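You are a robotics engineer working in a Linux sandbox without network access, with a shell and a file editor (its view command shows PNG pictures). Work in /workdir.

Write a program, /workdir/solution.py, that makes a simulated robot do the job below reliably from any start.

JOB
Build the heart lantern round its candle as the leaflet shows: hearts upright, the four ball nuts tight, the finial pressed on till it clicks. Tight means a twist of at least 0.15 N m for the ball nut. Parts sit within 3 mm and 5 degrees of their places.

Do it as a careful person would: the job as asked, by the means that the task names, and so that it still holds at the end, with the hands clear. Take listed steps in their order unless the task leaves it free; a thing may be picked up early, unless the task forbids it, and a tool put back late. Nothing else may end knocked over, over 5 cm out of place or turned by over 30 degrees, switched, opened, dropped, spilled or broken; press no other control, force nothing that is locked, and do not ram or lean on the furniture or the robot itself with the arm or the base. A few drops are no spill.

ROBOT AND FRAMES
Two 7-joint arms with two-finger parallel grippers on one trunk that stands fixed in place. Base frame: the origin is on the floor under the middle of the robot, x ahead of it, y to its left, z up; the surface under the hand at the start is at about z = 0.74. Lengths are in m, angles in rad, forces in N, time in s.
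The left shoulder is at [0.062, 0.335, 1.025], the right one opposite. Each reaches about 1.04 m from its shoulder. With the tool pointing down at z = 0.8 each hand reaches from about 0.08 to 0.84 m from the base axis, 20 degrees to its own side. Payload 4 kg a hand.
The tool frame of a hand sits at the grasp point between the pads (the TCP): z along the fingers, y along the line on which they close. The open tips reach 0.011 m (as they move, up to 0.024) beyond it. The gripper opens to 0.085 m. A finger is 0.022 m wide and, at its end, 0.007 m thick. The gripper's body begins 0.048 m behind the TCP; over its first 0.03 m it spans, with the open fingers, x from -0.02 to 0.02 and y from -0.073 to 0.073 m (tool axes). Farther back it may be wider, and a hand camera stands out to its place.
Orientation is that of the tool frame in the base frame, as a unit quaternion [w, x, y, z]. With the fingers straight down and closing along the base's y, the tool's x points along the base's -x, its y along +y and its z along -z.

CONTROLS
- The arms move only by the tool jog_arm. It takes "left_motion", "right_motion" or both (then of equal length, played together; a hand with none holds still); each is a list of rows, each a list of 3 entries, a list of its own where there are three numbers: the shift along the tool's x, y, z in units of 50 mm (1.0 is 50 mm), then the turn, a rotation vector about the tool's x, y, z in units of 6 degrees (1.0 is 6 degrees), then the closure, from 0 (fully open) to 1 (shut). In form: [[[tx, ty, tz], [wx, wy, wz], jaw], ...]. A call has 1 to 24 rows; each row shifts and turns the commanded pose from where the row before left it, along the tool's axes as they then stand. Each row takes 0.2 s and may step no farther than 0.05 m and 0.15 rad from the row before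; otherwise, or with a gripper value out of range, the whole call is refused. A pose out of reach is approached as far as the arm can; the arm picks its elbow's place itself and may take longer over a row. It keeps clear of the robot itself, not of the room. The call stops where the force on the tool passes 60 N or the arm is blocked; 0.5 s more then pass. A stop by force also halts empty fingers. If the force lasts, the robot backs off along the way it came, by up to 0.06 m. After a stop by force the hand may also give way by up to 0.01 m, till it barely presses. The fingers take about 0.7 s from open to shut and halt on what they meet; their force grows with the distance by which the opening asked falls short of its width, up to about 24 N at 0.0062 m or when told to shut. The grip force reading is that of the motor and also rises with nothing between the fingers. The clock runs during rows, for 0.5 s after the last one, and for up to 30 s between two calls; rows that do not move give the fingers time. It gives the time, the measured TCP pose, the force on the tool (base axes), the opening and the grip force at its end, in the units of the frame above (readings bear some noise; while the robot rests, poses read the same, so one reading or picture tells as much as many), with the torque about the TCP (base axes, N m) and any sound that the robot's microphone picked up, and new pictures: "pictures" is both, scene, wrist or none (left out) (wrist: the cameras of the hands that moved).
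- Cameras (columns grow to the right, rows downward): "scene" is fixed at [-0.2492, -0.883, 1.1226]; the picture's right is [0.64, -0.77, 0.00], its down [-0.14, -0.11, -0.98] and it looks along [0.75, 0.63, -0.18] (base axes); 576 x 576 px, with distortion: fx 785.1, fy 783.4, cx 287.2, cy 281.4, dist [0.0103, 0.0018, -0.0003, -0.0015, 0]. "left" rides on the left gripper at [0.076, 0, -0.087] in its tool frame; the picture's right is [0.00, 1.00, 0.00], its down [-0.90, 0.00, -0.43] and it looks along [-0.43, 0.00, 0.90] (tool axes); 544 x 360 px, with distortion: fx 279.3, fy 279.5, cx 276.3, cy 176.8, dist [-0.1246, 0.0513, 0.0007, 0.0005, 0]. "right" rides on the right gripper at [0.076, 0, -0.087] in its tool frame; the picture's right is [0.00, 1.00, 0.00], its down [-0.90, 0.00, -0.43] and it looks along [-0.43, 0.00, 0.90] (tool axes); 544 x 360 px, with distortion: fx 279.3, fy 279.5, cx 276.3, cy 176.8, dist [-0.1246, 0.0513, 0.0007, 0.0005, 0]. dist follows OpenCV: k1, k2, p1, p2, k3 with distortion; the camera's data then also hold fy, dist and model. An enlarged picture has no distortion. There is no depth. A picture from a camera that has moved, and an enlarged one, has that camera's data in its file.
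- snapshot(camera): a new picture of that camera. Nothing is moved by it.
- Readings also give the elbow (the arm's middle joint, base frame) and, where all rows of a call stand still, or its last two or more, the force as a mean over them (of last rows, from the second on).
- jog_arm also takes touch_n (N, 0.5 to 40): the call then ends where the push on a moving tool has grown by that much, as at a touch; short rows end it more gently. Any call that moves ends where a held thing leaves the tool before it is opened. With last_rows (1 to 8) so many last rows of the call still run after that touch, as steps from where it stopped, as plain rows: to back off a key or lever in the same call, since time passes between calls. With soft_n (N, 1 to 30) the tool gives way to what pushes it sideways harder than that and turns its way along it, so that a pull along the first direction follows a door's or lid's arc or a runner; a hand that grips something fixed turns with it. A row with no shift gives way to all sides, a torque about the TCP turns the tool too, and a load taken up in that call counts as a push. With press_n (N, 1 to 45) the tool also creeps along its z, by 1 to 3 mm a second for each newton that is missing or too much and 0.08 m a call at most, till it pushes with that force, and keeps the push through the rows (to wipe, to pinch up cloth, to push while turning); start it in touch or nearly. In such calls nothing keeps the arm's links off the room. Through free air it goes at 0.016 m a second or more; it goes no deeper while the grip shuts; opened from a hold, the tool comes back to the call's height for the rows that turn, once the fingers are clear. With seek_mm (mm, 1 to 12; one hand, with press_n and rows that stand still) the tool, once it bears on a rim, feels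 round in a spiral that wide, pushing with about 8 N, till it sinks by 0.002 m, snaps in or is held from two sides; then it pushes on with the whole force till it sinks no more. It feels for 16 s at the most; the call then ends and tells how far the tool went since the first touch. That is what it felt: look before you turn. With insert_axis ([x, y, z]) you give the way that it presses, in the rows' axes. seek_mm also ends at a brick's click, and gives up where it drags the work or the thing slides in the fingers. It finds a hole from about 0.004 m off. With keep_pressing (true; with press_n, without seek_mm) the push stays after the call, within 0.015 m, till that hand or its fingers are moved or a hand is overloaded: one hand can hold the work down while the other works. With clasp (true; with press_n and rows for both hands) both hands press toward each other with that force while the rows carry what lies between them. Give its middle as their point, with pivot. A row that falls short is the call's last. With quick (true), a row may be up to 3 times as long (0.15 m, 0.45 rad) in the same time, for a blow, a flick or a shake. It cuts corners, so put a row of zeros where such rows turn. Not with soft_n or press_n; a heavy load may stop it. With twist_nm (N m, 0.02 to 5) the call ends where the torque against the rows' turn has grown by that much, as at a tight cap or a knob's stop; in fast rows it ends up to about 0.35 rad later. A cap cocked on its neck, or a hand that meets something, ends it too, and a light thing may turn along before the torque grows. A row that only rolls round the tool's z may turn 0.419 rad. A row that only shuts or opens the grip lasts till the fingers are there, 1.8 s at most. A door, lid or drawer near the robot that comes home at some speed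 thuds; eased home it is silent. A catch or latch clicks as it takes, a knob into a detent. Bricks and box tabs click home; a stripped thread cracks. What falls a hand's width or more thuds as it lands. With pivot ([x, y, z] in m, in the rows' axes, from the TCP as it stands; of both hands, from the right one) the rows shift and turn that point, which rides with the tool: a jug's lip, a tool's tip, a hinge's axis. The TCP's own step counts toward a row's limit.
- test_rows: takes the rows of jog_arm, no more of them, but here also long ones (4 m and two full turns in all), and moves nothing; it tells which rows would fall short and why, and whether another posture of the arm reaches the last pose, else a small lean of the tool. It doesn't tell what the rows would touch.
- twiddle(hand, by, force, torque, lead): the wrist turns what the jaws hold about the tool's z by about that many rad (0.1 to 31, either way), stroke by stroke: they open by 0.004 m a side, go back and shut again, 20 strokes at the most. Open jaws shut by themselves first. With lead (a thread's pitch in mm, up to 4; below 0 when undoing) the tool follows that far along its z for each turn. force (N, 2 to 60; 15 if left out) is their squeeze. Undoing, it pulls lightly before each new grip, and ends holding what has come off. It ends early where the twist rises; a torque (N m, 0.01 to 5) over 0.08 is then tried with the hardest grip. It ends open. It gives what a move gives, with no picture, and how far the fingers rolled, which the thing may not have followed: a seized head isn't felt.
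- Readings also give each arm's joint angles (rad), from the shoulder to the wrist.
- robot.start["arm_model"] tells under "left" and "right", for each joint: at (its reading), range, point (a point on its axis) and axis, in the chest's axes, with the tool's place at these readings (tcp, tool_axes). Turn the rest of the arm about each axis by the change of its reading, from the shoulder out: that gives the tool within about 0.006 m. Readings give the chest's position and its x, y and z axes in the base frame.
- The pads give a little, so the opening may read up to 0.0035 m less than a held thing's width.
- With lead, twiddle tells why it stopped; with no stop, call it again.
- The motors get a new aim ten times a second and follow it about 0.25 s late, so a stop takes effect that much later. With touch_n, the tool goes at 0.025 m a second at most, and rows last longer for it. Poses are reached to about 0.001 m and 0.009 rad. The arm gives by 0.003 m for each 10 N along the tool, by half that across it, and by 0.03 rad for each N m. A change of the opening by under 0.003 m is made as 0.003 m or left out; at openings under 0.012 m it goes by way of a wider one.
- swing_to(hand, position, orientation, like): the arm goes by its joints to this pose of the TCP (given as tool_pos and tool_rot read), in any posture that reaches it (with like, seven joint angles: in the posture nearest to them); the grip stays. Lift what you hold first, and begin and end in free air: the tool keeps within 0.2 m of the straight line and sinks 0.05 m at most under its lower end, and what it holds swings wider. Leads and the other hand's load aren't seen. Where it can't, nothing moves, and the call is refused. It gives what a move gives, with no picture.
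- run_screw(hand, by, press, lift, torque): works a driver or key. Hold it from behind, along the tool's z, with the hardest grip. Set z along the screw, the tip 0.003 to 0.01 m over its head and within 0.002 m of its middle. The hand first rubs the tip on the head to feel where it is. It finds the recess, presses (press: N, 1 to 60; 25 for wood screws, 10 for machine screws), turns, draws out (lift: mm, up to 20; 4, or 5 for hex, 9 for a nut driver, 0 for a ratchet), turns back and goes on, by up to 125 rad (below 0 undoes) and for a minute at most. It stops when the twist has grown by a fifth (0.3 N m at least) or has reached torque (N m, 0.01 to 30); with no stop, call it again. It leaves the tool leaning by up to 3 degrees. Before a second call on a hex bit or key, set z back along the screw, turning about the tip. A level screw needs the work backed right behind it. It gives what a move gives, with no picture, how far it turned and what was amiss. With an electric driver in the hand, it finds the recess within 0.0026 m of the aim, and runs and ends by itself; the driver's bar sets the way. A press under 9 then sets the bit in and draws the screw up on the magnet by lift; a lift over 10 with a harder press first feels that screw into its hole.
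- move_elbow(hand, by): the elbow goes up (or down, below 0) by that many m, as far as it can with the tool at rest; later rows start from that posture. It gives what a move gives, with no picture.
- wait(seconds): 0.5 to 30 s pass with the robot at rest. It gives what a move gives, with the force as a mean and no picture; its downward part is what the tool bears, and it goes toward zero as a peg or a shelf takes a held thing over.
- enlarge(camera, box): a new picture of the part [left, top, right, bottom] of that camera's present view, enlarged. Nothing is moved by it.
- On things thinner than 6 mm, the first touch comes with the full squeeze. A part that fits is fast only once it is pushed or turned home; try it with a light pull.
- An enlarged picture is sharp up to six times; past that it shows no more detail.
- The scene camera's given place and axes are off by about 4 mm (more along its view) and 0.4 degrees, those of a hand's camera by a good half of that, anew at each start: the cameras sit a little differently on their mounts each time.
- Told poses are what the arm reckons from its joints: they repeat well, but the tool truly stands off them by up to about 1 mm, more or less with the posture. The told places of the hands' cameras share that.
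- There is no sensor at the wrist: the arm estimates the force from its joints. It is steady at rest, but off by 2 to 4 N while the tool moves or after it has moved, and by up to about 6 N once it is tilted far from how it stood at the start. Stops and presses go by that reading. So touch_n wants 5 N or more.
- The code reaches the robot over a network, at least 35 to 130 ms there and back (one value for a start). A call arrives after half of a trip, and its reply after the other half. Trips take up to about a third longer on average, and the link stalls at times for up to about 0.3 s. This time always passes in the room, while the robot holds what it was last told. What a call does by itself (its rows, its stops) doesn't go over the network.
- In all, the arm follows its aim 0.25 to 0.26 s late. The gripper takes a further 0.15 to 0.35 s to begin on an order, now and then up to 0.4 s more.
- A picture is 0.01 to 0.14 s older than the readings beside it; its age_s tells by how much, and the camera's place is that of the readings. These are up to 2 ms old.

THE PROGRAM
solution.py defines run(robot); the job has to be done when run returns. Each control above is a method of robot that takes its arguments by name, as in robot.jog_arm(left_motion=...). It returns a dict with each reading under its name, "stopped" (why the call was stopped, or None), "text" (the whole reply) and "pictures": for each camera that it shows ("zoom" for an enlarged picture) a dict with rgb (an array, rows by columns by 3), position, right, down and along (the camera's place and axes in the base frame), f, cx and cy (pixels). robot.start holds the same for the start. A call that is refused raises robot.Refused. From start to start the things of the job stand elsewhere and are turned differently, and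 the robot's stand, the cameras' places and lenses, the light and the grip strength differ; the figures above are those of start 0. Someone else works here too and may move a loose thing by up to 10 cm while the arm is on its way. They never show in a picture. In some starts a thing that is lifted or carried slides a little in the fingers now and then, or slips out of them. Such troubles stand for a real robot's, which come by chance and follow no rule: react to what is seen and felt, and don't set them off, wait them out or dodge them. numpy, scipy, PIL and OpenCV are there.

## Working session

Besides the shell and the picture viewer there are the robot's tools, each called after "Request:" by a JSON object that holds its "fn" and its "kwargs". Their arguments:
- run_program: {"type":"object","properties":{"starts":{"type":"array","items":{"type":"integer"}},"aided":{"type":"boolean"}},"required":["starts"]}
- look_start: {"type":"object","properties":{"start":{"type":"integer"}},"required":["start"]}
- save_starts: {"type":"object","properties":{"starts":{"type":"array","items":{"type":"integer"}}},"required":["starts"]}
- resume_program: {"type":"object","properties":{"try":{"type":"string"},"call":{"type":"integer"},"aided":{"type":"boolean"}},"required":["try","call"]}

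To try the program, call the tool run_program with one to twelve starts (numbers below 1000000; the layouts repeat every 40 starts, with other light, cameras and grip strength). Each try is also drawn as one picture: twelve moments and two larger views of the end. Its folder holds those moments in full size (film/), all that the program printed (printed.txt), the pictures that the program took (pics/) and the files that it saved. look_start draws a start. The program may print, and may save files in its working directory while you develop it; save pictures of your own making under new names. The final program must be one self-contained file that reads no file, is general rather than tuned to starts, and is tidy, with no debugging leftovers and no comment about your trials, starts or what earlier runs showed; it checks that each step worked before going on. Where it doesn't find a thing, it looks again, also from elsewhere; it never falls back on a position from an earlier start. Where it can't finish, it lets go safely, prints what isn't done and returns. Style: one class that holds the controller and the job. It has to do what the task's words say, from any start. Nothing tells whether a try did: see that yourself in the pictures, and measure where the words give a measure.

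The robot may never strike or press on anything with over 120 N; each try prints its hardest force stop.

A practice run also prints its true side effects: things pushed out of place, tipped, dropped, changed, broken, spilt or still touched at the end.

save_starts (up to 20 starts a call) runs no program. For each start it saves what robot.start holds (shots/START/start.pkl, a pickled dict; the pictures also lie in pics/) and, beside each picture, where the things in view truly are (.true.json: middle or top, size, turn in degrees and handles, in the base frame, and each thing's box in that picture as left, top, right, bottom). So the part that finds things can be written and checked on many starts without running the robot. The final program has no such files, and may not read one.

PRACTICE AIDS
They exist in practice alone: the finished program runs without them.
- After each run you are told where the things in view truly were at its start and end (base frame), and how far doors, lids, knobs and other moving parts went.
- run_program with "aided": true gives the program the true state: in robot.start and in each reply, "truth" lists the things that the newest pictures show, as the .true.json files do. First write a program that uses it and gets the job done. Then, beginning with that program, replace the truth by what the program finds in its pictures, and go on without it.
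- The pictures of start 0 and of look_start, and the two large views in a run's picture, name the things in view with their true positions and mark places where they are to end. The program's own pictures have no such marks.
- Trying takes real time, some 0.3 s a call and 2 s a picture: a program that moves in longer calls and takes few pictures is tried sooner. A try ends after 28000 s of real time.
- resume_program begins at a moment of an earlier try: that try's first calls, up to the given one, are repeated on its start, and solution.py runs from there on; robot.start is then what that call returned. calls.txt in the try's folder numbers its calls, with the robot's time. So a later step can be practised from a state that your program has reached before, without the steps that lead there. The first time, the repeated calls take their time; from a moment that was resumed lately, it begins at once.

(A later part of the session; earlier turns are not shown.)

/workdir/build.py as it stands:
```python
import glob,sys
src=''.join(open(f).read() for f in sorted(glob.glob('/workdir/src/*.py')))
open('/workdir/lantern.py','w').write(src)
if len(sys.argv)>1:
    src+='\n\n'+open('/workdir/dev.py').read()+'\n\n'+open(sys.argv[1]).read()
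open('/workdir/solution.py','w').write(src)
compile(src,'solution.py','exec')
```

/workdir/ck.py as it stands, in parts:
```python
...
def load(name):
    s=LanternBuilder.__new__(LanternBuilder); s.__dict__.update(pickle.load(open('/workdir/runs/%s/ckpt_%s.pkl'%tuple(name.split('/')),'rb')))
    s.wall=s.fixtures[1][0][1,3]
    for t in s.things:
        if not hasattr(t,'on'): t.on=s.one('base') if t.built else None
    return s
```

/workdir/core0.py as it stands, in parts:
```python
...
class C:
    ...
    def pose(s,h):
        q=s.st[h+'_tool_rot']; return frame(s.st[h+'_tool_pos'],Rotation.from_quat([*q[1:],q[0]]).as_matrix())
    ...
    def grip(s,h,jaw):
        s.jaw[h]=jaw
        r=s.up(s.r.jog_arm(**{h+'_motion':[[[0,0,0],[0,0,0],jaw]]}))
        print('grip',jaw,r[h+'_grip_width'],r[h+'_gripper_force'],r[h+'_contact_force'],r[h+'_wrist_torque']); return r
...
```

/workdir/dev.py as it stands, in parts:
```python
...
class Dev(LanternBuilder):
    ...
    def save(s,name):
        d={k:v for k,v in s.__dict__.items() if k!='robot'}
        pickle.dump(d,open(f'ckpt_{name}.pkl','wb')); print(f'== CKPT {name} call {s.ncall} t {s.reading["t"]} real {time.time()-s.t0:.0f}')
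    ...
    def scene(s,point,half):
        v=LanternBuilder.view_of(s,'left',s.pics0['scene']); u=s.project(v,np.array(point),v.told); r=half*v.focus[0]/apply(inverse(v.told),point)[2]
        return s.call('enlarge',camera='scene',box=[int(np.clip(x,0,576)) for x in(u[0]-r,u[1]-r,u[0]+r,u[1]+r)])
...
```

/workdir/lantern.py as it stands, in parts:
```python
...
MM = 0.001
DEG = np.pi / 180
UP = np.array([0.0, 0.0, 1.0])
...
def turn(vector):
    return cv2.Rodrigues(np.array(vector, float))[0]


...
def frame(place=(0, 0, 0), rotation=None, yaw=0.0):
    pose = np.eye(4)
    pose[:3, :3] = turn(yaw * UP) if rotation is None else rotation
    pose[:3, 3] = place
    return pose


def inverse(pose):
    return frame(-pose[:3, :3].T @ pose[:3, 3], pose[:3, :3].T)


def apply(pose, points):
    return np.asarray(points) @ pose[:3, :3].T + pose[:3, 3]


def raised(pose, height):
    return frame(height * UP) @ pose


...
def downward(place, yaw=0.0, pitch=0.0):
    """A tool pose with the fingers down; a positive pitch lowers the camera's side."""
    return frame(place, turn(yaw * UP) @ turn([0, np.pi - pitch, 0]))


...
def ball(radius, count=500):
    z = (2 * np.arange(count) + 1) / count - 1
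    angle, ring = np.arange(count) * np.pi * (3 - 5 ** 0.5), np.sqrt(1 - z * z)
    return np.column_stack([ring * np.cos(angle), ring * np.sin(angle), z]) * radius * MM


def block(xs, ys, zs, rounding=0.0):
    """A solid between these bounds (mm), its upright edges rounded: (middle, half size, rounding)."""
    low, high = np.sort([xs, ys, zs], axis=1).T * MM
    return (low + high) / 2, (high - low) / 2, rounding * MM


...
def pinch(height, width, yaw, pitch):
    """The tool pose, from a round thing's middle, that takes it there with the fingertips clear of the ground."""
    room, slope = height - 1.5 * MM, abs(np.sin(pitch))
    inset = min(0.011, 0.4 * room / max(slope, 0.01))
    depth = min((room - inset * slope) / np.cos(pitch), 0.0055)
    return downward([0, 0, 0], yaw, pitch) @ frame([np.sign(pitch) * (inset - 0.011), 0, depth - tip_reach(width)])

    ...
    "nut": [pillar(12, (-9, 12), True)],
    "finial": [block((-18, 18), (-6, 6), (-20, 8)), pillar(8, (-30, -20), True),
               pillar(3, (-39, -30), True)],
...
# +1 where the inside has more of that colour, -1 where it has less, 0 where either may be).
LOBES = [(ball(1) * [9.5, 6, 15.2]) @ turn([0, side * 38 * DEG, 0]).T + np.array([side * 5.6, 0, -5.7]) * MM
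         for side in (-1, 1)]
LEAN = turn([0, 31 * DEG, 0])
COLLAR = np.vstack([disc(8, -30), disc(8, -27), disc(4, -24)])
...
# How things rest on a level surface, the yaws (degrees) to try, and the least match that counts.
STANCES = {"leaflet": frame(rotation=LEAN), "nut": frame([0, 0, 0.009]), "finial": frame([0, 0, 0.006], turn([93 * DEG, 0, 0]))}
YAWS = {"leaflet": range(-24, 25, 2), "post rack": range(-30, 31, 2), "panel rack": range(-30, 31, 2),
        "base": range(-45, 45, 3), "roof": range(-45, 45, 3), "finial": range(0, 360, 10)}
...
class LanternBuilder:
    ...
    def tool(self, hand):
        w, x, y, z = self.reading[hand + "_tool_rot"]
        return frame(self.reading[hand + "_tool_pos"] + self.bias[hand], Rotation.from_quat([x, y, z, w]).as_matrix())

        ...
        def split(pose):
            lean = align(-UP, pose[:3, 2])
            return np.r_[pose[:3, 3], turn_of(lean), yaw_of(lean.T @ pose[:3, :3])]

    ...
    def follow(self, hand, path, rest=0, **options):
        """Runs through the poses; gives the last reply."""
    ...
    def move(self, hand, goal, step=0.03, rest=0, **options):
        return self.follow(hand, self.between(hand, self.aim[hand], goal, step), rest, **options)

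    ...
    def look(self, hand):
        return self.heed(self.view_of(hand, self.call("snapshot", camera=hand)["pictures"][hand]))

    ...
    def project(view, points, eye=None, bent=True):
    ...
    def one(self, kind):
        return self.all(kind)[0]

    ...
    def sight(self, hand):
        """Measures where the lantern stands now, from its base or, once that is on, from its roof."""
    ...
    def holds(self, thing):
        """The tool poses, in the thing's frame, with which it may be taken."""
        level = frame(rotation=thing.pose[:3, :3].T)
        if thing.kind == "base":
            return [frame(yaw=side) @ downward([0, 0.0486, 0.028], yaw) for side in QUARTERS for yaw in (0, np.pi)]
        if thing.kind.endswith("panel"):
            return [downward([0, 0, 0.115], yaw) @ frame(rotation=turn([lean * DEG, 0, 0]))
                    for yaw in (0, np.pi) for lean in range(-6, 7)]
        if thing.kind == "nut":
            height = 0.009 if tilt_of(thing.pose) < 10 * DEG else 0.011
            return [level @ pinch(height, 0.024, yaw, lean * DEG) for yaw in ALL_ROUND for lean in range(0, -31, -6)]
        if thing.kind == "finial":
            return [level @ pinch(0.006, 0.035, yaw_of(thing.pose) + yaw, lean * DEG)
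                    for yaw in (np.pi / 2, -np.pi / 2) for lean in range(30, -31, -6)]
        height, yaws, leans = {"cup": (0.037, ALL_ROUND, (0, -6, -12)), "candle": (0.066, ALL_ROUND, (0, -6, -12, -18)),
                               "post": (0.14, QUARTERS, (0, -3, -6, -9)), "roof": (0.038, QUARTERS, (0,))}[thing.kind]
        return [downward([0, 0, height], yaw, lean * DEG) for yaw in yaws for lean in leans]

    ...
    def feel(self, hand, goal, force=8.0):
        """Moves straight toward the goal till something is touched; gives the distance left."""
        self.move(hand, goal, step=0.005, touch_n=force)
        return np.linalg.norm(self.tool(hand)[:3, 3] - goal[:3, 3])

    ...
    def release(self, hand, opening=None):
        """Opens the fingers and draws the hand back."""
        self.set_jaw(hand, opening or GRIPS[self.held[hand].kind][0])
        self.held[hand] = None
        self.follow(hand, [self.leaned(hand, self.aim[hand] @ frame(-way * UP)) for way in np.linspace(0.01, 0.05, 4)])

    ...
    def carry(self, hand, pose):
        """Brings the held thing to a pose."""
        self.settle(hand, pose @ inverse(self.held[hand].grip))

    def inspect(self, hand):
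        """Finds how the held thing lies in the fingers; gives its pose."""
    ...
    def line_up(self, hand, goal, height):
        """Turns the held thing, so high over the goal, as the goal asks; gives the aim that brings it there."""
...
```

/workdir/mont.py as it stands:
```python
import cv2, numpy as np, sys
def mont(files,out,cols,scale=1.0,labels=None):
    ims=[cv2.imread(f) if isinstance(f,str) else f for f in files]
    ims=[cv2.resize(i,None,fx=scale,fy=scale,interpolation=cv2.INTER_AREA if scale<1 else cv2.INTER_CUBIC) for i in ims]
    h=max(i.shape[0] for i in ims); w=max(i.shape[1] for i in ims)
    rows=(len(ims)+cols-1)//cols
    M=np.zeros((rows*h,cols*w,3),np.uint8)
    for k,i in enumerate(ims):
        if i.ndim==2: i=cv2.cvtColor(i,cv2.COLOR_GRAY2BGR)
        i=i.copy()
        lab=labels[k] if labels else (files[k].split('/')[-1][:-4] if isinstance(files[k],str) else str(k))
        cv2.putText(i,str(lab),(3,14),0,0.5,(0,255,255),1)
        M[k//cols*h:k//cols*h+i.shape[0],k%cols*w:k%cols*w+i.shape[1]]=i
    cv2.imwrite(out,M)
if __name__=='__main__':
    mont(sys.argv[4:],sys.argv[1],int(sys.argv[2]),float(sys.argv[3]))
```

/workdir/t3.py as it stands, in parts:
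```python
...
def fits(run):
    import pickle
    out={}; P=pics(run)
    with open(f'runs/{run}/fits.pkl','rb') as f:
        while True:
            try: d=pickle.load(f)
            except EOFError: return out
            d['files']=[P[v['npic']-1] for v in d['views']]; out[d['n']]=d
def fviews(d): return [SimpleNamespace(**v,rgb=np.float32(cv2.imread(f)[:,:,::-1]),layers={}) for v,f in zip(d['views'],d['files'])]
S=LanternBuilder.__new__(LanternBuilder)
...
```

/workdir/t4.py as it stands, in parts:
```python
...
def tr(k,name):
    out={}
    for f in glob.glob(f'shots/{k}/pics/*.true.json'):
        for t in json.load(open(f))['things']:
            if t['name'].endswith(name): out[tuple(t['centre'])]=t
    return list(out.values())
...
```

View /workdir/v/a.png

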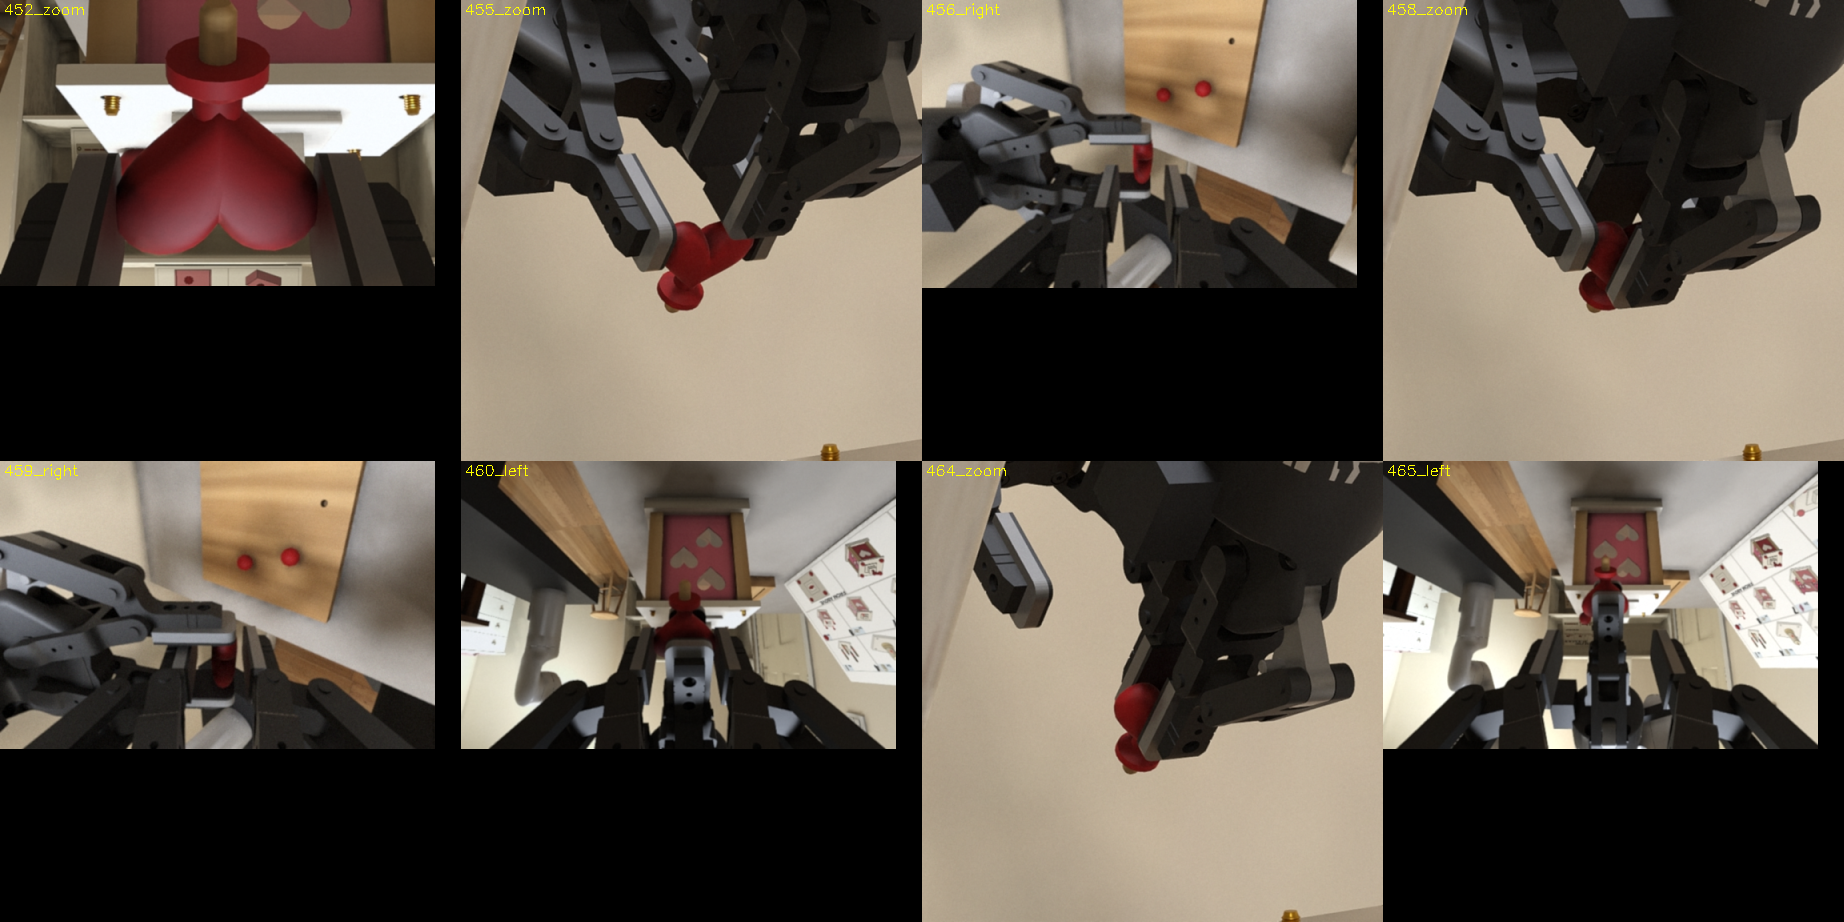

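View /workdir/v/b.png

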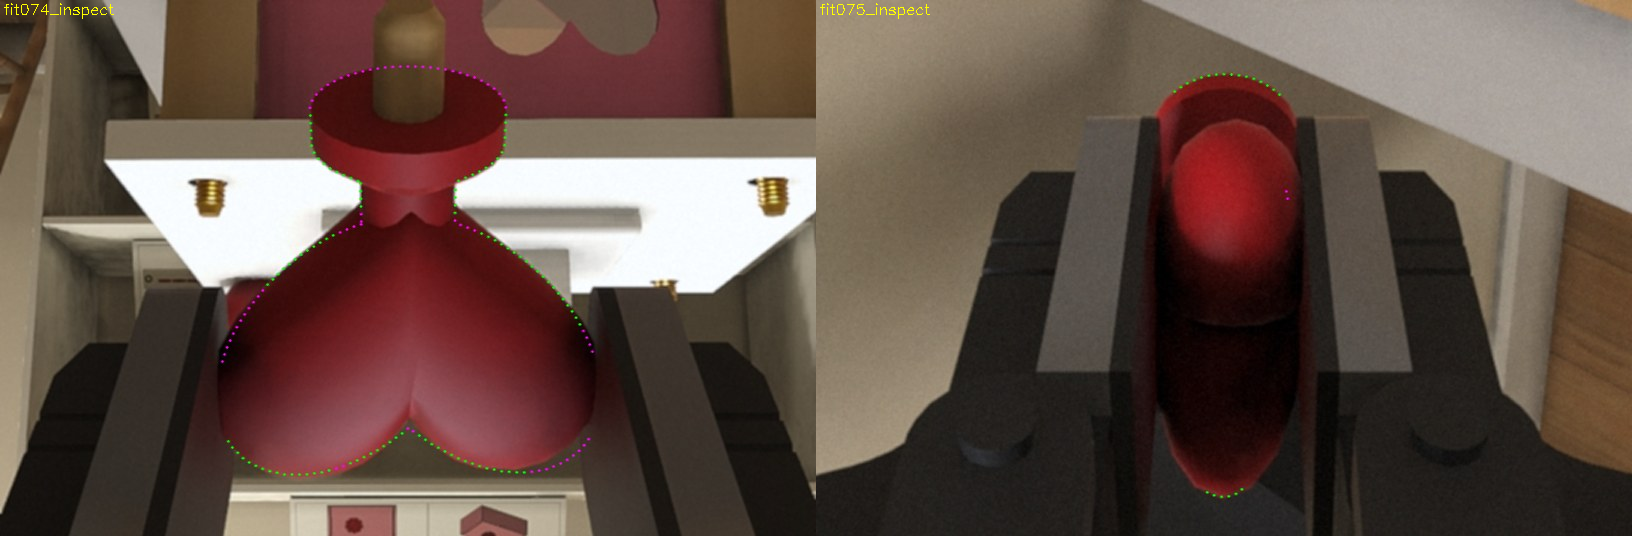

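```bash
cd /workdir && cat t4.py | head -20; python3 - <<'E'
import json,glob
for k in range(20):
    for f in glob.glob(f'/workdir/shots/{k}/pics/*.true.json'):
        d=json.load(open(f)); d=d if isinstance(d,list) else d.get('things',d)
        r=[t for t in d if 'finial' in t['name']]
        if r: print(k,{a:b for a,b in r[0].items() if a not in('box','name')}); break
E
cat t3.py | head -60
```

```text
from t3 import *
s=LanternBuilder.__new__(LanternBuilder); s.mount={h:np.eye(4) for h in HANDS}
import glob
def tr(k,name):
    out={}
    for f in glob.glob(f'shots/{k}/pics/*.true.json'):
        for t in json.load(open(f))['things']:
            if t['name'].endswith(name): out[tuple(t['centre'])]=t
    return list(out.values())
if __name__=='__main__':
  for k in (0,2,6,9,11,13,16,19):
    V=sv.load(k); line=f'{k}: '
    for name,z,vs in(('panel',.77,V[:1]),('post',.755,V[3:4])):
        T=tr(k,name); c=np.mean([t['centre'] for t in T],0); yaw=wrap(np.mean([wrap(t['yaw']*DEG,np.pi/2) for t in T]),np.pi/2)
        v=vs[0]; F=frame([c[0],c[1],z],yaw=yaw); L=s.layers(v,'warm')[0]
        def prof(pts): 
            u=s.project(v,apply(F,pts)); return map_coordinates(L,u.T[::-1],order=1).T.mean(0)
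        g=np.arange(-.32,.2,.0005)
        px=np.gradient(prof(np.array([[[x,y,0] for x in g] for y in np.linspace(-.1,.1,21)])))
        py=np.gradient(prof(np.array([[[x,y,0] for y in g] for x in np.linspace(-.09,-.05,21)])))
import json,sv
from lantern import *
import lantern
def jview(f):
    d=json.load(open(f[:-4]+'.json')); d['rgb']=cv2.imread(f)[:,:,::-1]
    s=LanternBuilder.__new__(LanternBuilder); s.mount={'left':np.eye(4)}; s.reading={'left_grip_width':0.085}
    return s.view_of('left',d)
def orth(v,c,z,half,res,yaw=0):
    g=np.arange(-half,half,res); X,Y=np.meshgrid(g,g)
    P=apply(frame([c[0],c[1],z],yaw=yaw),np.stack([-Y,-X,0*X],-1))
    u=LanternBuilder.project(v,P).astype(np.float32)
    return cv2.remap(v.rgb[:,:,::-1].astype(np.uint8),u[...,0],u[...,1],cv2.INTER_CUBIC)
def grid(im,step):
    im=im.copy(); n=im.shape[0]//2
    for k in range(-40,41):
        p=int(n+k*step); ov=im.copy(); cv2.line(ov,(p,0),(p,9999),(255,255,0),1); cv2.line(ov,(0,p),(9999,p),(255,255,0),1); im=cv2.addWeighted(ov,.6 if k==0 else .2,im,.4 if k==0 else .8,0)
    return im
if __name__=='__main__':
    v=jview('runs/003_start0/pics/022_zoom.png')
    m=(v.rgb[...,0]>2.2*v.rgb[...,1]); ys,xs=np.nonzero(m)
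    ray=v.eye[:3,:3]@np.r_[(np.array([xs.mean(),ys.mean()])-v.middle)/v.focus,1]; c=v.eye[:3,3]+ray*(0.7475-v.eye[2,3])/ray[2]; print(c,v.eye[:3,3])
    a=grid(orth(v,c,0.7475,0.035,0.0001,np.radians(-137)),50)
    V=sv.load(0)
    b=grid(orth(V[0],(0.59,-0.301),0.778,0.0875,0.00025,np.radians(4)),40)
    cv2.imwrite('v/a.png',np.hstack([a,b]))
    for k in (0,9,11,13):
        print(k,[ (t['name'],t['centre'],t['size'],t['yaw'],t['tilt']) for v in sv.load(k) for t in v.truth or [] if 'finial' in t['name']][:1])
def cview(run,k,ck,hand='left',width=0.05):
    """k-th picture taken (1-based)"""
    import pickle,glob
    d=pickle.load(open(ck if '/' in ck else f'runs/{run}/ckpt_{ck}.pkl','rb'))
    s=LanternBuilder.__new__(LanternBuilder); s.__dict__.update(d); s.reading[hand+'_grip_width']=width
    f=pics(run)[k-1]; p=json.load(open(f[:-4]+'.json')); p['rgb']=cv2.imread(f)[:,:,::-1]
    return s,s.view_of(hand,p)
def pics(run):
    import glob
    return sorted([f for f in glob.glob(f'runs/{run}/pics/*.png') if '/000_' not in f],key=lambda f:int(f.split('/')[-1].split('_')[0]))
def fits(run):
    import pickle
    out={}; P=pics(run)
    with open(f'runs/{run}/fits.pkl','rb') as f:
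        while True:
            try: d=pickle.load(f)
            except EOFError: return out
            d['files']=[P[v['npic']-1] for v in d['views']]; out[d['n']]=d
def fviews(d): return [SimpleNamespace(**v,rgb=np.float32(cv2.imread(f)[:,:,::-1]),layers={}) for v,f in zip(d['views'],d['files'])]
S=LanternBuilder.__new__(LanternBuilder)
def polar(v,T,z,r0,r1,res=0.02):
    r=np.arange(r0,r1,res); a=np.arange(0,360,.5)*DEG
    P=np.stack([np.outer(r,np.cos(a)),np.outer(r,np.sin(a)),np.full((len(r),len(a)),z)],-1)*MM
    u=np.float32(LanternBuilder.project(v,apply(T,P))); im=cv2.remap(v.rgb[:,:,::-1].astype(np.uint8),u,None,cv2.INTER_CUBIC)
    for k in range(int(r0)+1,int(r1)+1):
        y=int((k-r0)/res); cv2.line(im,(0,y),(720,y),(255,255,0),1); cv2.putText(im,str(k),(2,y-2),0,.4,(0,255,255))
    return im
```

```bash
cd /workdir && python3 - <<'E'
from t4 import *
print([ (t['centre'],t['size'],t['tilt']) for k in range(8) for t in tr(k,'finial')])
F=fits('022_start1'); d=F[78]; v=fviews(d)[0]; T=d['out'][0]
g=np.arange(-26,26,.05); gz=np.arange(12,-42,-.05); X,Z=np.meshgrid(g,gz)
u=np.float32(S.project(v,apply(T,np.stack([X,0*X,Z],-1)*MM)))
im=cv2.remap(v.rgb[:,:,::-1].astype(np.uint8),u,None,cv2.INTER_CUBIC)
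for k in range(-25,26,5): cv2.line(im,(int((k+26)/.05),0),(int((k+26)/.05),2000),(255,255,0),1)
for k in range(-40,11,5): cv2.line(im,(0,int((12-k)/.05)),(2000,int((12-k)/.05)),(255,255,0),1); cv2.putText(im,str(k),(2,int((12-k)/.05)-2),0,.5,(0,255,255))
for L in LOBES:
    h=cv2.convexHull(np.int32(np.column_stack([(L[:,0]/MM+26)/.05,(12-L[:,2]/MM)/.05]))); cv2.polylines(im,[h],True,(0,255,0),1)
cv2.imwrite('v/a.png',im); print(apply(inverse(T),v.eye[:3,3]))
E
```

```text
[]
[-0.00119139  0.13090577 -0.03052232]
```

View /workdir/v/a.png

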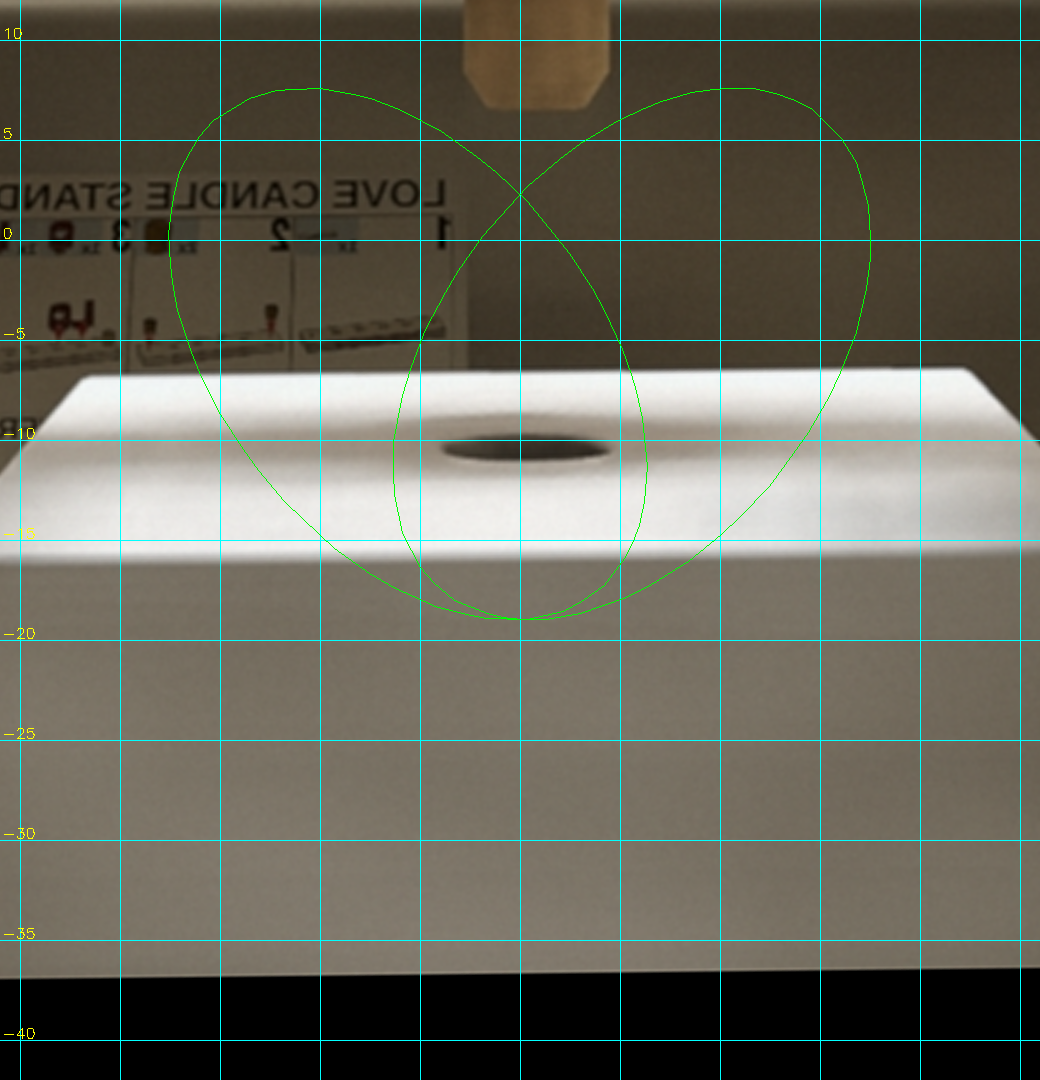

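```bash
cd /workdir && python3 - <<'E'
s=open('t3.py').read()
s=s.replace("def fits(run):","def fits(run,off=0):").replace("P[v['npic']-1]","P[v['npic']-1+off]")
open('t3.py','w').write(s)
E
python3 - <<'E'
from t4 import *
F=fits('022_start1',1); d=F[78]; v=fviews(d)[0]; T=d['out'][0]; print(d['files'])
g=np.arange(-26,26,.06); gz=np.arange(12,-42,-.06); X,Z=np.meshgrid(g,gz)
u=np.float32(S.project(v,apply(T,np.stack([X,0*X,Z],-1)*MM)))
im=cv2.remap(v.rgb[:,:,::-1].astype(np.uint8),u,None,cv2.INTER_CUBIC)
for k in range(-25,26,5): cv2.line(im,(int((k+26)/.06),0),(int((k+26)/.06),2000),(255,255,0),1)
for k in range(-40,11,5): cv2.line(im,(0,int((12-k)/.06)),(2000,int((12-k)/.06)),(255,255,0),1); cv2.putText(im,str(k),(2,int((12-k)/.06)-2),0,.5,(0,255,255))
for L in LOBES:
    h=cv2.convexHull(np.int32(np.column_stack([(L[:,0]/MM+26)/.06,(12-L[:,2]/MM)/.06]))); cv2.polylines(im,[h],True,(0,255,0),1)
cv2.imwrite('v/a.png',im); print(apply(inverse(T),v.eye[:3,3]))
E
```

```text
['runs/022_start1/pics/476_zoom.png']
[-0.00119139  0.13090577 -0.03052232]
```

View /workdir/v/a.png

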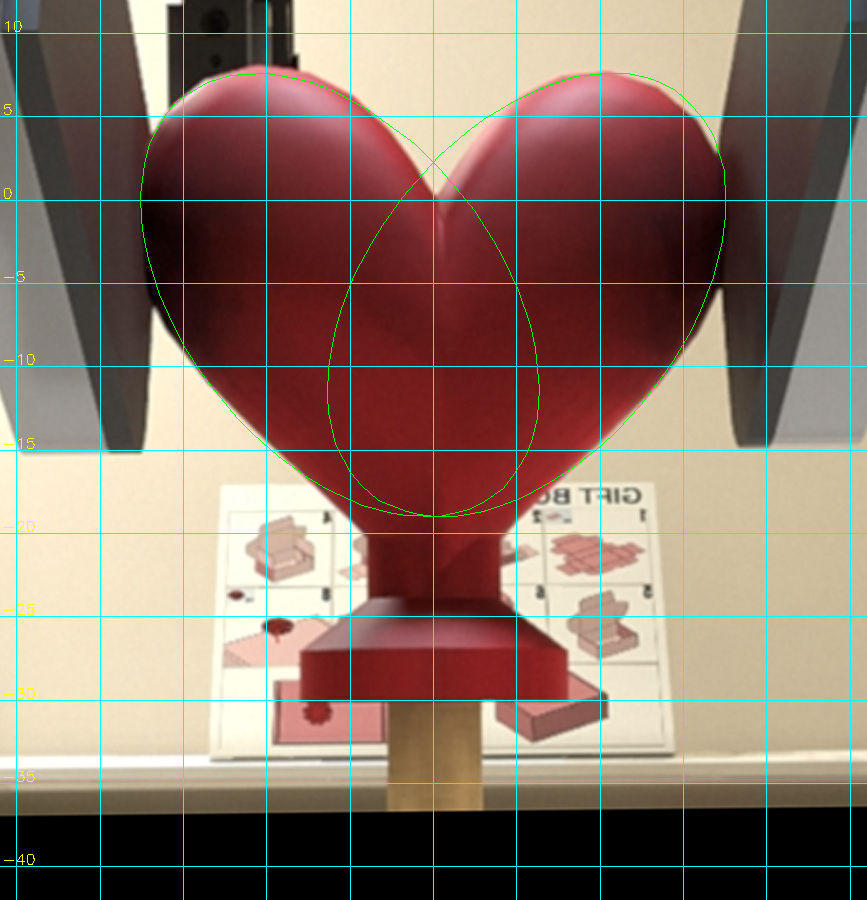

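```bash
cd /workdir && python3 - <<'E'
from t4 import *
F=fits('022_start1',1); d=F[78]; v=fviews(d)[0]; T=d['out'][0]
P=np.array([(0.1,0),(2,3),(5,6.1),(8,7.5),(10.5,7.8),(13.5,6.9),(16,4.6),(17.3,1.5),(17.6,-1),(17,-4.5),(15.4,-8),(13.1,-11.2),(10,-14.6),(7,-17.5),(4,-20.2)])
def mk(p): return np.vstack([(ball(1,3000)*[p[0],7,p[1]])@turn([0,p[2]*DEG,0]).T+np.array([p[3],0,p[4]])*MM,[[0,0,p[5]*MM]]])
def res(p):
    L=mk(p); h=cv2.convexHull(np.float32(L[:,[0,2]]/MM)); return [cv2.pointPolygonTest(h,tuple(map(float,q)),True) for q in P]
r=least_squares(res,[8.3,12.5,33,7.4,-3.7,-23.6],diff_step=1e-2); print(r.x.round(1),np.round(r.fun,1))
E
```

```text
[  8.7  11.6  25.5   8.2  -3.3 -24.4] [-0.   0.1 -0.1 -0.  -0.   0.1  0.  -0.  -0.1  0.   0.2  0.  -0.2 -0.1
  0.1]
```

```bash
cd /workdir && python3 - <<'E'
p='/workdir/src/20_kit.py'; s=open(p).read()
s=s.replace('''LOBES = [(ball(1) * [9.5, 6, 15.2]) @ turn([0, side * 38 * DEG, 0]).T + np.array([side * 5.6, 0, -5.7]) * MM
         for side in (-1, 1)]
''','''LOBE = np.vstack([ball(1) * [8.7, 7, 11.6] @ turn([0, -25.5 * DEG, 0]) + [0.0082, 0, -0.0033], -0.0244 * UP])
LOBES = [LOBE, LOBE * [-1, 1, 1]]
''')
s=s.replace('''"finial": frame([0, 0, 0.006], turn([93 * DEG, 0, 0]))}''','''
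           "finial": frame([0, 0, 0.007], turn([92.3 * DEG, 0, 0]))}''').replace("0.009]), \n","0.009]),\n")
s=s.replace('''"finial": [block((-18, 18), (-6, 6), (-20, 8))''','''"finial": [block((-18, 18), (-7, 7), (-20, 8))''')
open(p,'w').write(s)
for p in('/workdir/src/60_handle.py','/workdir/src/80_top.py'):
    s=open(p).read(); s=s.replace('pinch(0.006, 0.035','pinch(0.007, 0.035'); open(p,'w').write(s)
E
cat > x_b.py <<'E'
def run(robot):
    s=Dev(robot,'023_start1/passed'); s.verbose=True
    h='right'; base=s.one('base'); roof=s.one('roof'); f=s.one('finial')
    f.grip=inverse(downward([0,0,.008],np.pi)); f.grip[0,3]-=.0015
    seat=frame([0,0,.212]); top=roof.pose[:3,3]+.055*UP
    s.carry(h,raised(base.pose@seat,.021)); s.sight(h)
    home=s.line_up(h,base.pose@seat,.021); s.look(h)
    s.move(h,raised(home,.013),step=.005); s.scene(top,.045); s.save('over')
    s.feel(h,raised(home,-.006),6); print('above home %.1f'%((s.tool(h)-home)[2,3]*1e3)); s.scene(top,.045); s.inspect(h)
    for force in (10,15,20,25,30,40):
        r=s.follow(h,[s.aim[h]],rest=8,press_n=force); print('above home %.1f'%((s.tool(h)-home)[2,3]*1e3))
        if 'click' in r['text']: print([l for l in r['text'].split('\n') if 'click' in l]); break
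    s.scene(top,.045);s.inspect(h)
    s.release(h,.03); s.scene(top,.045)
E
python3 build.py x_b.py; python3 -c "
from lantern import *
print(LOBE.min(0),LOBE.max(0),LOBE[LOBE[:,2].argmax()])"
```

```text
[-0.00107955 -0.00697849 -0.0244    ] [0.01750123 0.00699557 0.00781425] [0.01006485 0.00016357 0.00781425]
```

Request:
{"fn": "resume_program", "kwargs": {"try": "023_start1", "call": 413}}

```text
start 1: the program crashed; ended at 785 s after 21 calls; force stops 0; side effects: lantern finial is still touched; picture: runs/024_start1/film.png
truly, at the start (base frame, m): lantern base middle [0.563, -0.055, 0.749], turned -108.0 degrees; corner post middle [0.651, 0.381, 0.821], turned -91.0 degrees; red heart panel middle [0.679, -0.27, 0.807], turned -93.0 degrees; corner post middle [0.65, 0.323, 0.821], turned -91.0 degrees; pink heart panel middle [0.672, -0.398, 0.807], turned -93.0 degrees; corner post middle [0.648, 0.265, 0.821], turned -91.0 degrees; red heart panel middle [0.617, -0.395, 0.807], turned -93.0 degrees; corner post middle [0.647, 0.207, 0.821], turned -91.0 degrees; pink heart panel middle [0.624, -0.268, 0.807], turned -93.0 degrees; gold candle cup middle [0.554, 0.296, 0.769], turned -91.0 degrees; battery pillar candle middle [0.556, 0.376, 0.799], turned -91.0 degrees; lantern roof middle [0.489, -0.325, 0.787], turned -93.0 degrees; ball nut middle [0.377, 0.24, 0.751], turned 86.0 degrees; ball nut middle [0.657, 0.459, 0.751], turned -107.0 degrees; ball nut middle [0.441, -0.03, 0.751], turned 80.0 degrees; ball nut middle [0.382, 0.05, 0.751], turned 29.0 degrees
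truly, at the end (base frame, m): lantern base middle [0.492, -0.01, 0.749], turned -90.0 degrees; corner post middle [0.437, 0.046, 0.824], turned 90.0 degrees; red heart panel middle [0.437, -0.009, 0.822], turned -89.0 degrees; corner post middle [0.548, 0.046, 0.824], turned 0.0 degrees; pink heart panel middle [0.492, 0.046, 0.822], turned 180.0 degrees; corner post middle [0.547, -0.065, 0.824], turned -90.0 degrees; red heart panel middle [0.547, -0.009, 0.822], turned 90.0 degrees; corner post middle [0.437, -0.064, 0.824], turned 177.0 degrees; pink heart panel middle [0.492, -0.065, 0.822], turned 0.0 degrees; battery pillar candle middle [0.491, -0.009, 0.793], turned -122.0 degrees; lantern roof middle [0.492, -0.009, 0.905], turned -90.0 degrees; ball nut middle [0.437, -0.064, 0.907], turned 108.0 degrees; ball nut middle [0.657, 0.459, 0.751], turned -107.0 degrees; ball nut middle [0.464, 0.309, 0.766], turned 110.0 degrees; ball nut middle [0.484, 0.239, 0.766], turned 59.0 degrees; heart finial middle [0.492, -0.009, 0.936], turned 0.0 degrees
  #414 t762 r  (473.7,175.5,1001.6) y-0.3 t43.3 F [-2.1, 0.1, -0.5] Mz -0.23 w13.9 q-0.3,-0.2   
  #415 t764 r  (492.5,-11.5,1001.6) y0.6 t0.0 F [-1.0, 2.1, 2.5] Mz -0.05 w13.9 q0.1,-0.6   
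  #416 t765 r  (492.7,-11.4,981.1) y0.6 t0.0 F [-0.3, 1.4, 1.8] Mz -0.11 w13.9 q0.1,-0.6   
  fit76 sight #417 (490.1,-10.2,888.0) y0.4 t0.0 d [-1.   0.9  0. ] q1.00
  fit77 inspect #418 (490.5,-11.0,972.6) y0.6 t0.8 d [-0.9  0.2 -0.4] q1.00
  #419 t767 r  (492.5,-10.1,981.9) y0.6 t0.8 F [0.2, 0.6, 0.2] Mz -0.04 w13.9 q0.1,-0.6   
  fit78 inspect #420 (490.1,-9.9,973.1) y0.6 t0.3 d [-0.  -0.  -0.1] q1.00
  #422 t768 r  (492.3,-10.5,972.8) y0.6 t0.6 F [0.1, 2.0, 1.0] Mz -0.11 w13.9 q0.1,-0.6   
== CKPT over call 423 t 768.2 real 24
  #424 t770 r  (492.5,-10.1,960.8) y0.6 t0.7 F [-0.2, 1.5, 0.9] Mz 0.02 w13.9 q0.1,-0.6 {'touch_n': 6} STOP 4: touch 
above home 0.2
  fit79 inspect #426 (490.2,-10.2,952.7) y0.5 t0.3 d [-0.2 -0.1 -0.1] q1.00
  #427 t773 r  (492.9,-10.0,961.1) y0.6 t0.9 F [-0.8, 1.8, 9.4] Mz 0.0 w13.9 q0.1,-0.6 {'press_n': 10}  
above home 0.5
  #428 t775 r  (493.1,-9.7,961.0) y0.6 t1.1 F [-2.1, 0.9, 14.0] Mz 0.0 w13.9 q0.1,-0.6 {'press_n': 15}  
above home 0.4
  #429 t778 r  (494.4,-9.6,951.4) y0.3 t1.3 F [-1.3, -0.1, 15.9] Mz -0.02 w13.7 q0.1,-0.6 {'press_n': 20}  
above home -9.2
  #430 t780 r  (494.3,-9.8,949.6) y0.2 t1.5 F [-2.7, -2.6, 25.8] Mz 0.08 w13.7 q0.1,-0.6 {'press_n': 25}  {'heard': 'snap'}
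above home -11.0
  #431 t783 r  (494.5,-9.6,949.4) y0.2 t1.5 F [-3.6, -3.4, 30.5] Mz 0.08 w13.7 q0.1,-0.6 {'press_n': 30}  
above home -11.2
  #432 t785 r  (494.8,-9.4,949.2) y0.2 t1.7 F [-6.1, -5.3, 41.1] Mz 0.08 w13.7 q0.1,-0.6 {'press_n': 40}  
above home -11.4
  fit80 inspect #434 (492.2,-9.3,940.4) y0.1 t0.8 d [0. 0. 0.] q0.00
Traceback (most recent call last):
  File "solution.py", line 1335, in run
    s.scene(top,.045);s.inspect(h)
                      ~~~~~~~~~^^^
  File "solution.py", line 945, in inspect
    raise Trouble(f"the {thing.kind} isn't seen in the fingers")
<run_path>.Trouble: the finial isn't seen in the fingers
```

```bash
cd /workdir; R=runs/024_start1; ls $R/pics/*.png; python3 mont.py v/a.png 4 0.8 $(ls $R/pics/*.png | tail -7)
```

```text
runs/024_start1/pics/470_zoom.png
runs/024_start1/pics/474_zoom.png
runs/024_start1/pics/475_zoom.png
runs/024_start1/pics/477_zoom.png
runs/024_start1/pics/478_right.png
runs/024_start1/pics/480_zoom.png
runs/024_start1/pics/482_zoom.png
runs/024_start1/pics/483_zoom.png
runs/024_start1/pics/490_zoom.png
runs/024_start1/pics/491_zoom.png
```

View /workdir/v/a.png

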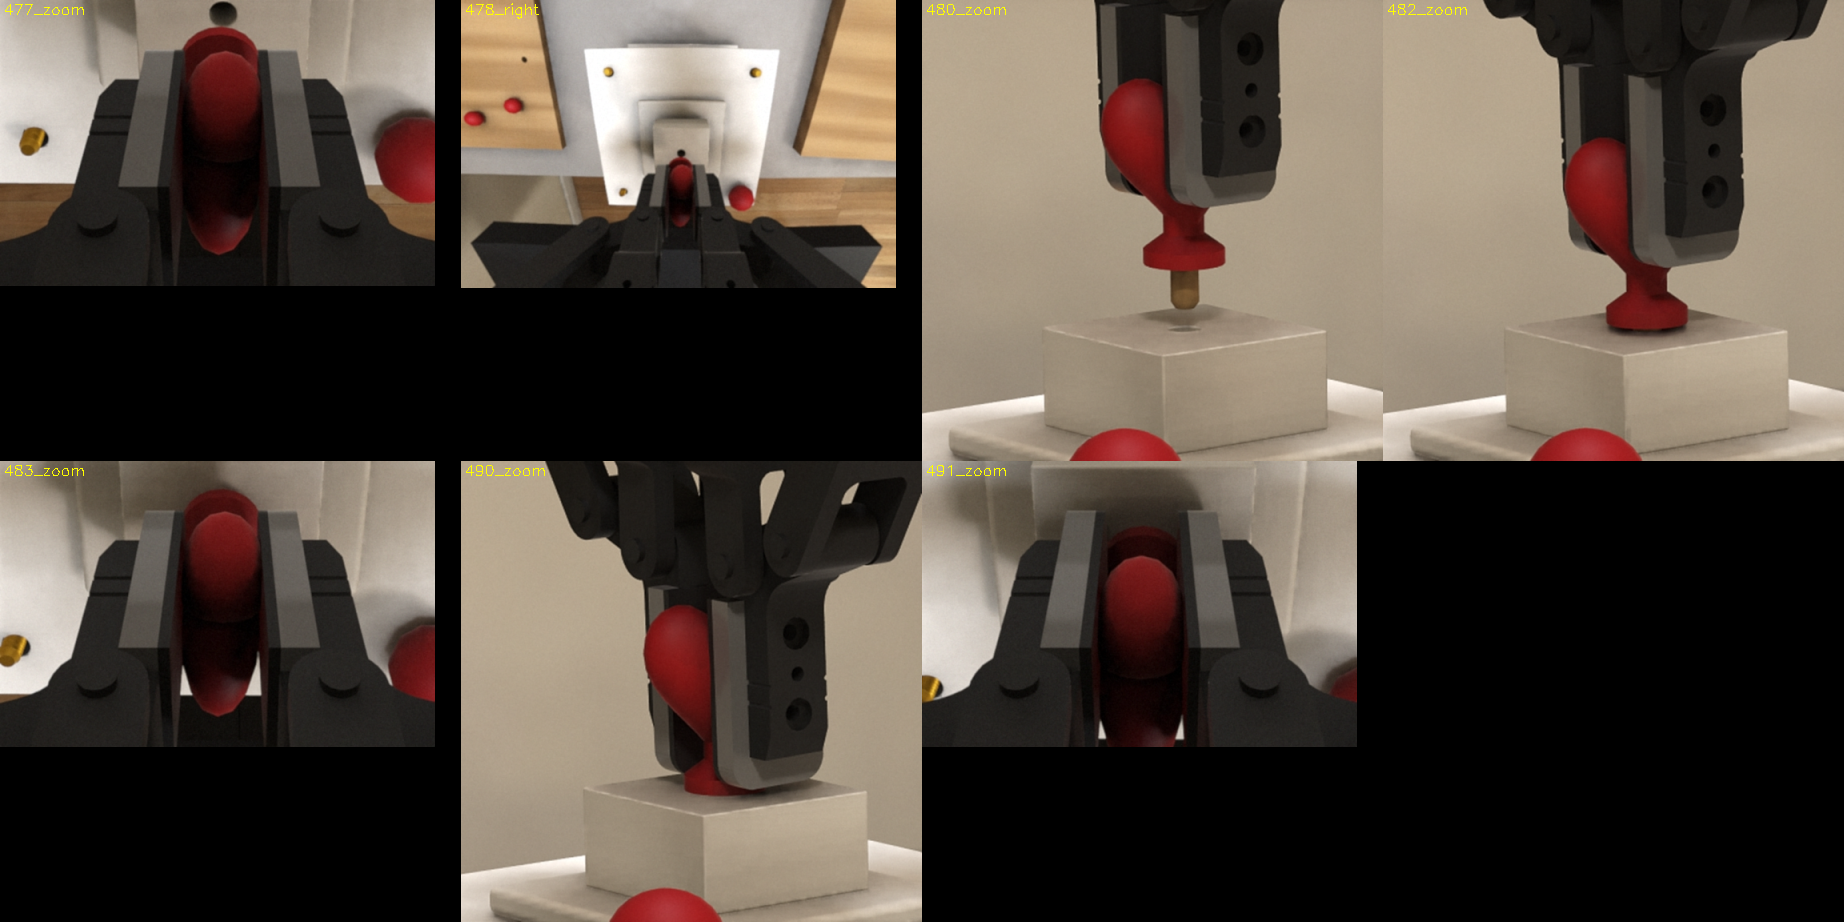

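```bash
cd /workdir
python3 - <<'E'
from t4 import *
print([[round(t['yaw']) for t in tr(k,'lantern base')][:1] for k in range(20)])
print([[round(t['yaw']) for t in tr(k,'lantern roof')][:1] for k in range(20)])
import json
d=json.load(open(glob.glob('shots/0/pics/*scene.true.json')[0])); print({k:(v if k!='things' else v[0]) for k,v in d.items()})
E
ls start0/pics
```

```text
[[92], [-108], [-3], [-4], [-169], [-41], [44], [-1], [-175], [104], [94], [-77], [-47], [11], [-109], [-11], [-93], [54], [96], [107]]
[[-86], [-93], [-77], [-98], [-94], [-89], [-80], [-91], [-89], [-91], [-90], [-83], [-83], [-84], [-79], [-84], [-85], [-86], [-97], [-79]]
{'time_s': 0.0, 'things': {'name': 'lantern base', 'centre': [0.653, -0.019, 0.749], 'size': [0.144, 0.144, 0.018], 'yaw': 92.0, 'tilt': 0, 'foot_top_z': [0.74, 0.758], 'box': [179, 354, 303, 400]}}
000_left.json
000_left.png
000_right.json
000_right.png
000_scene.json
000_scene.png
```

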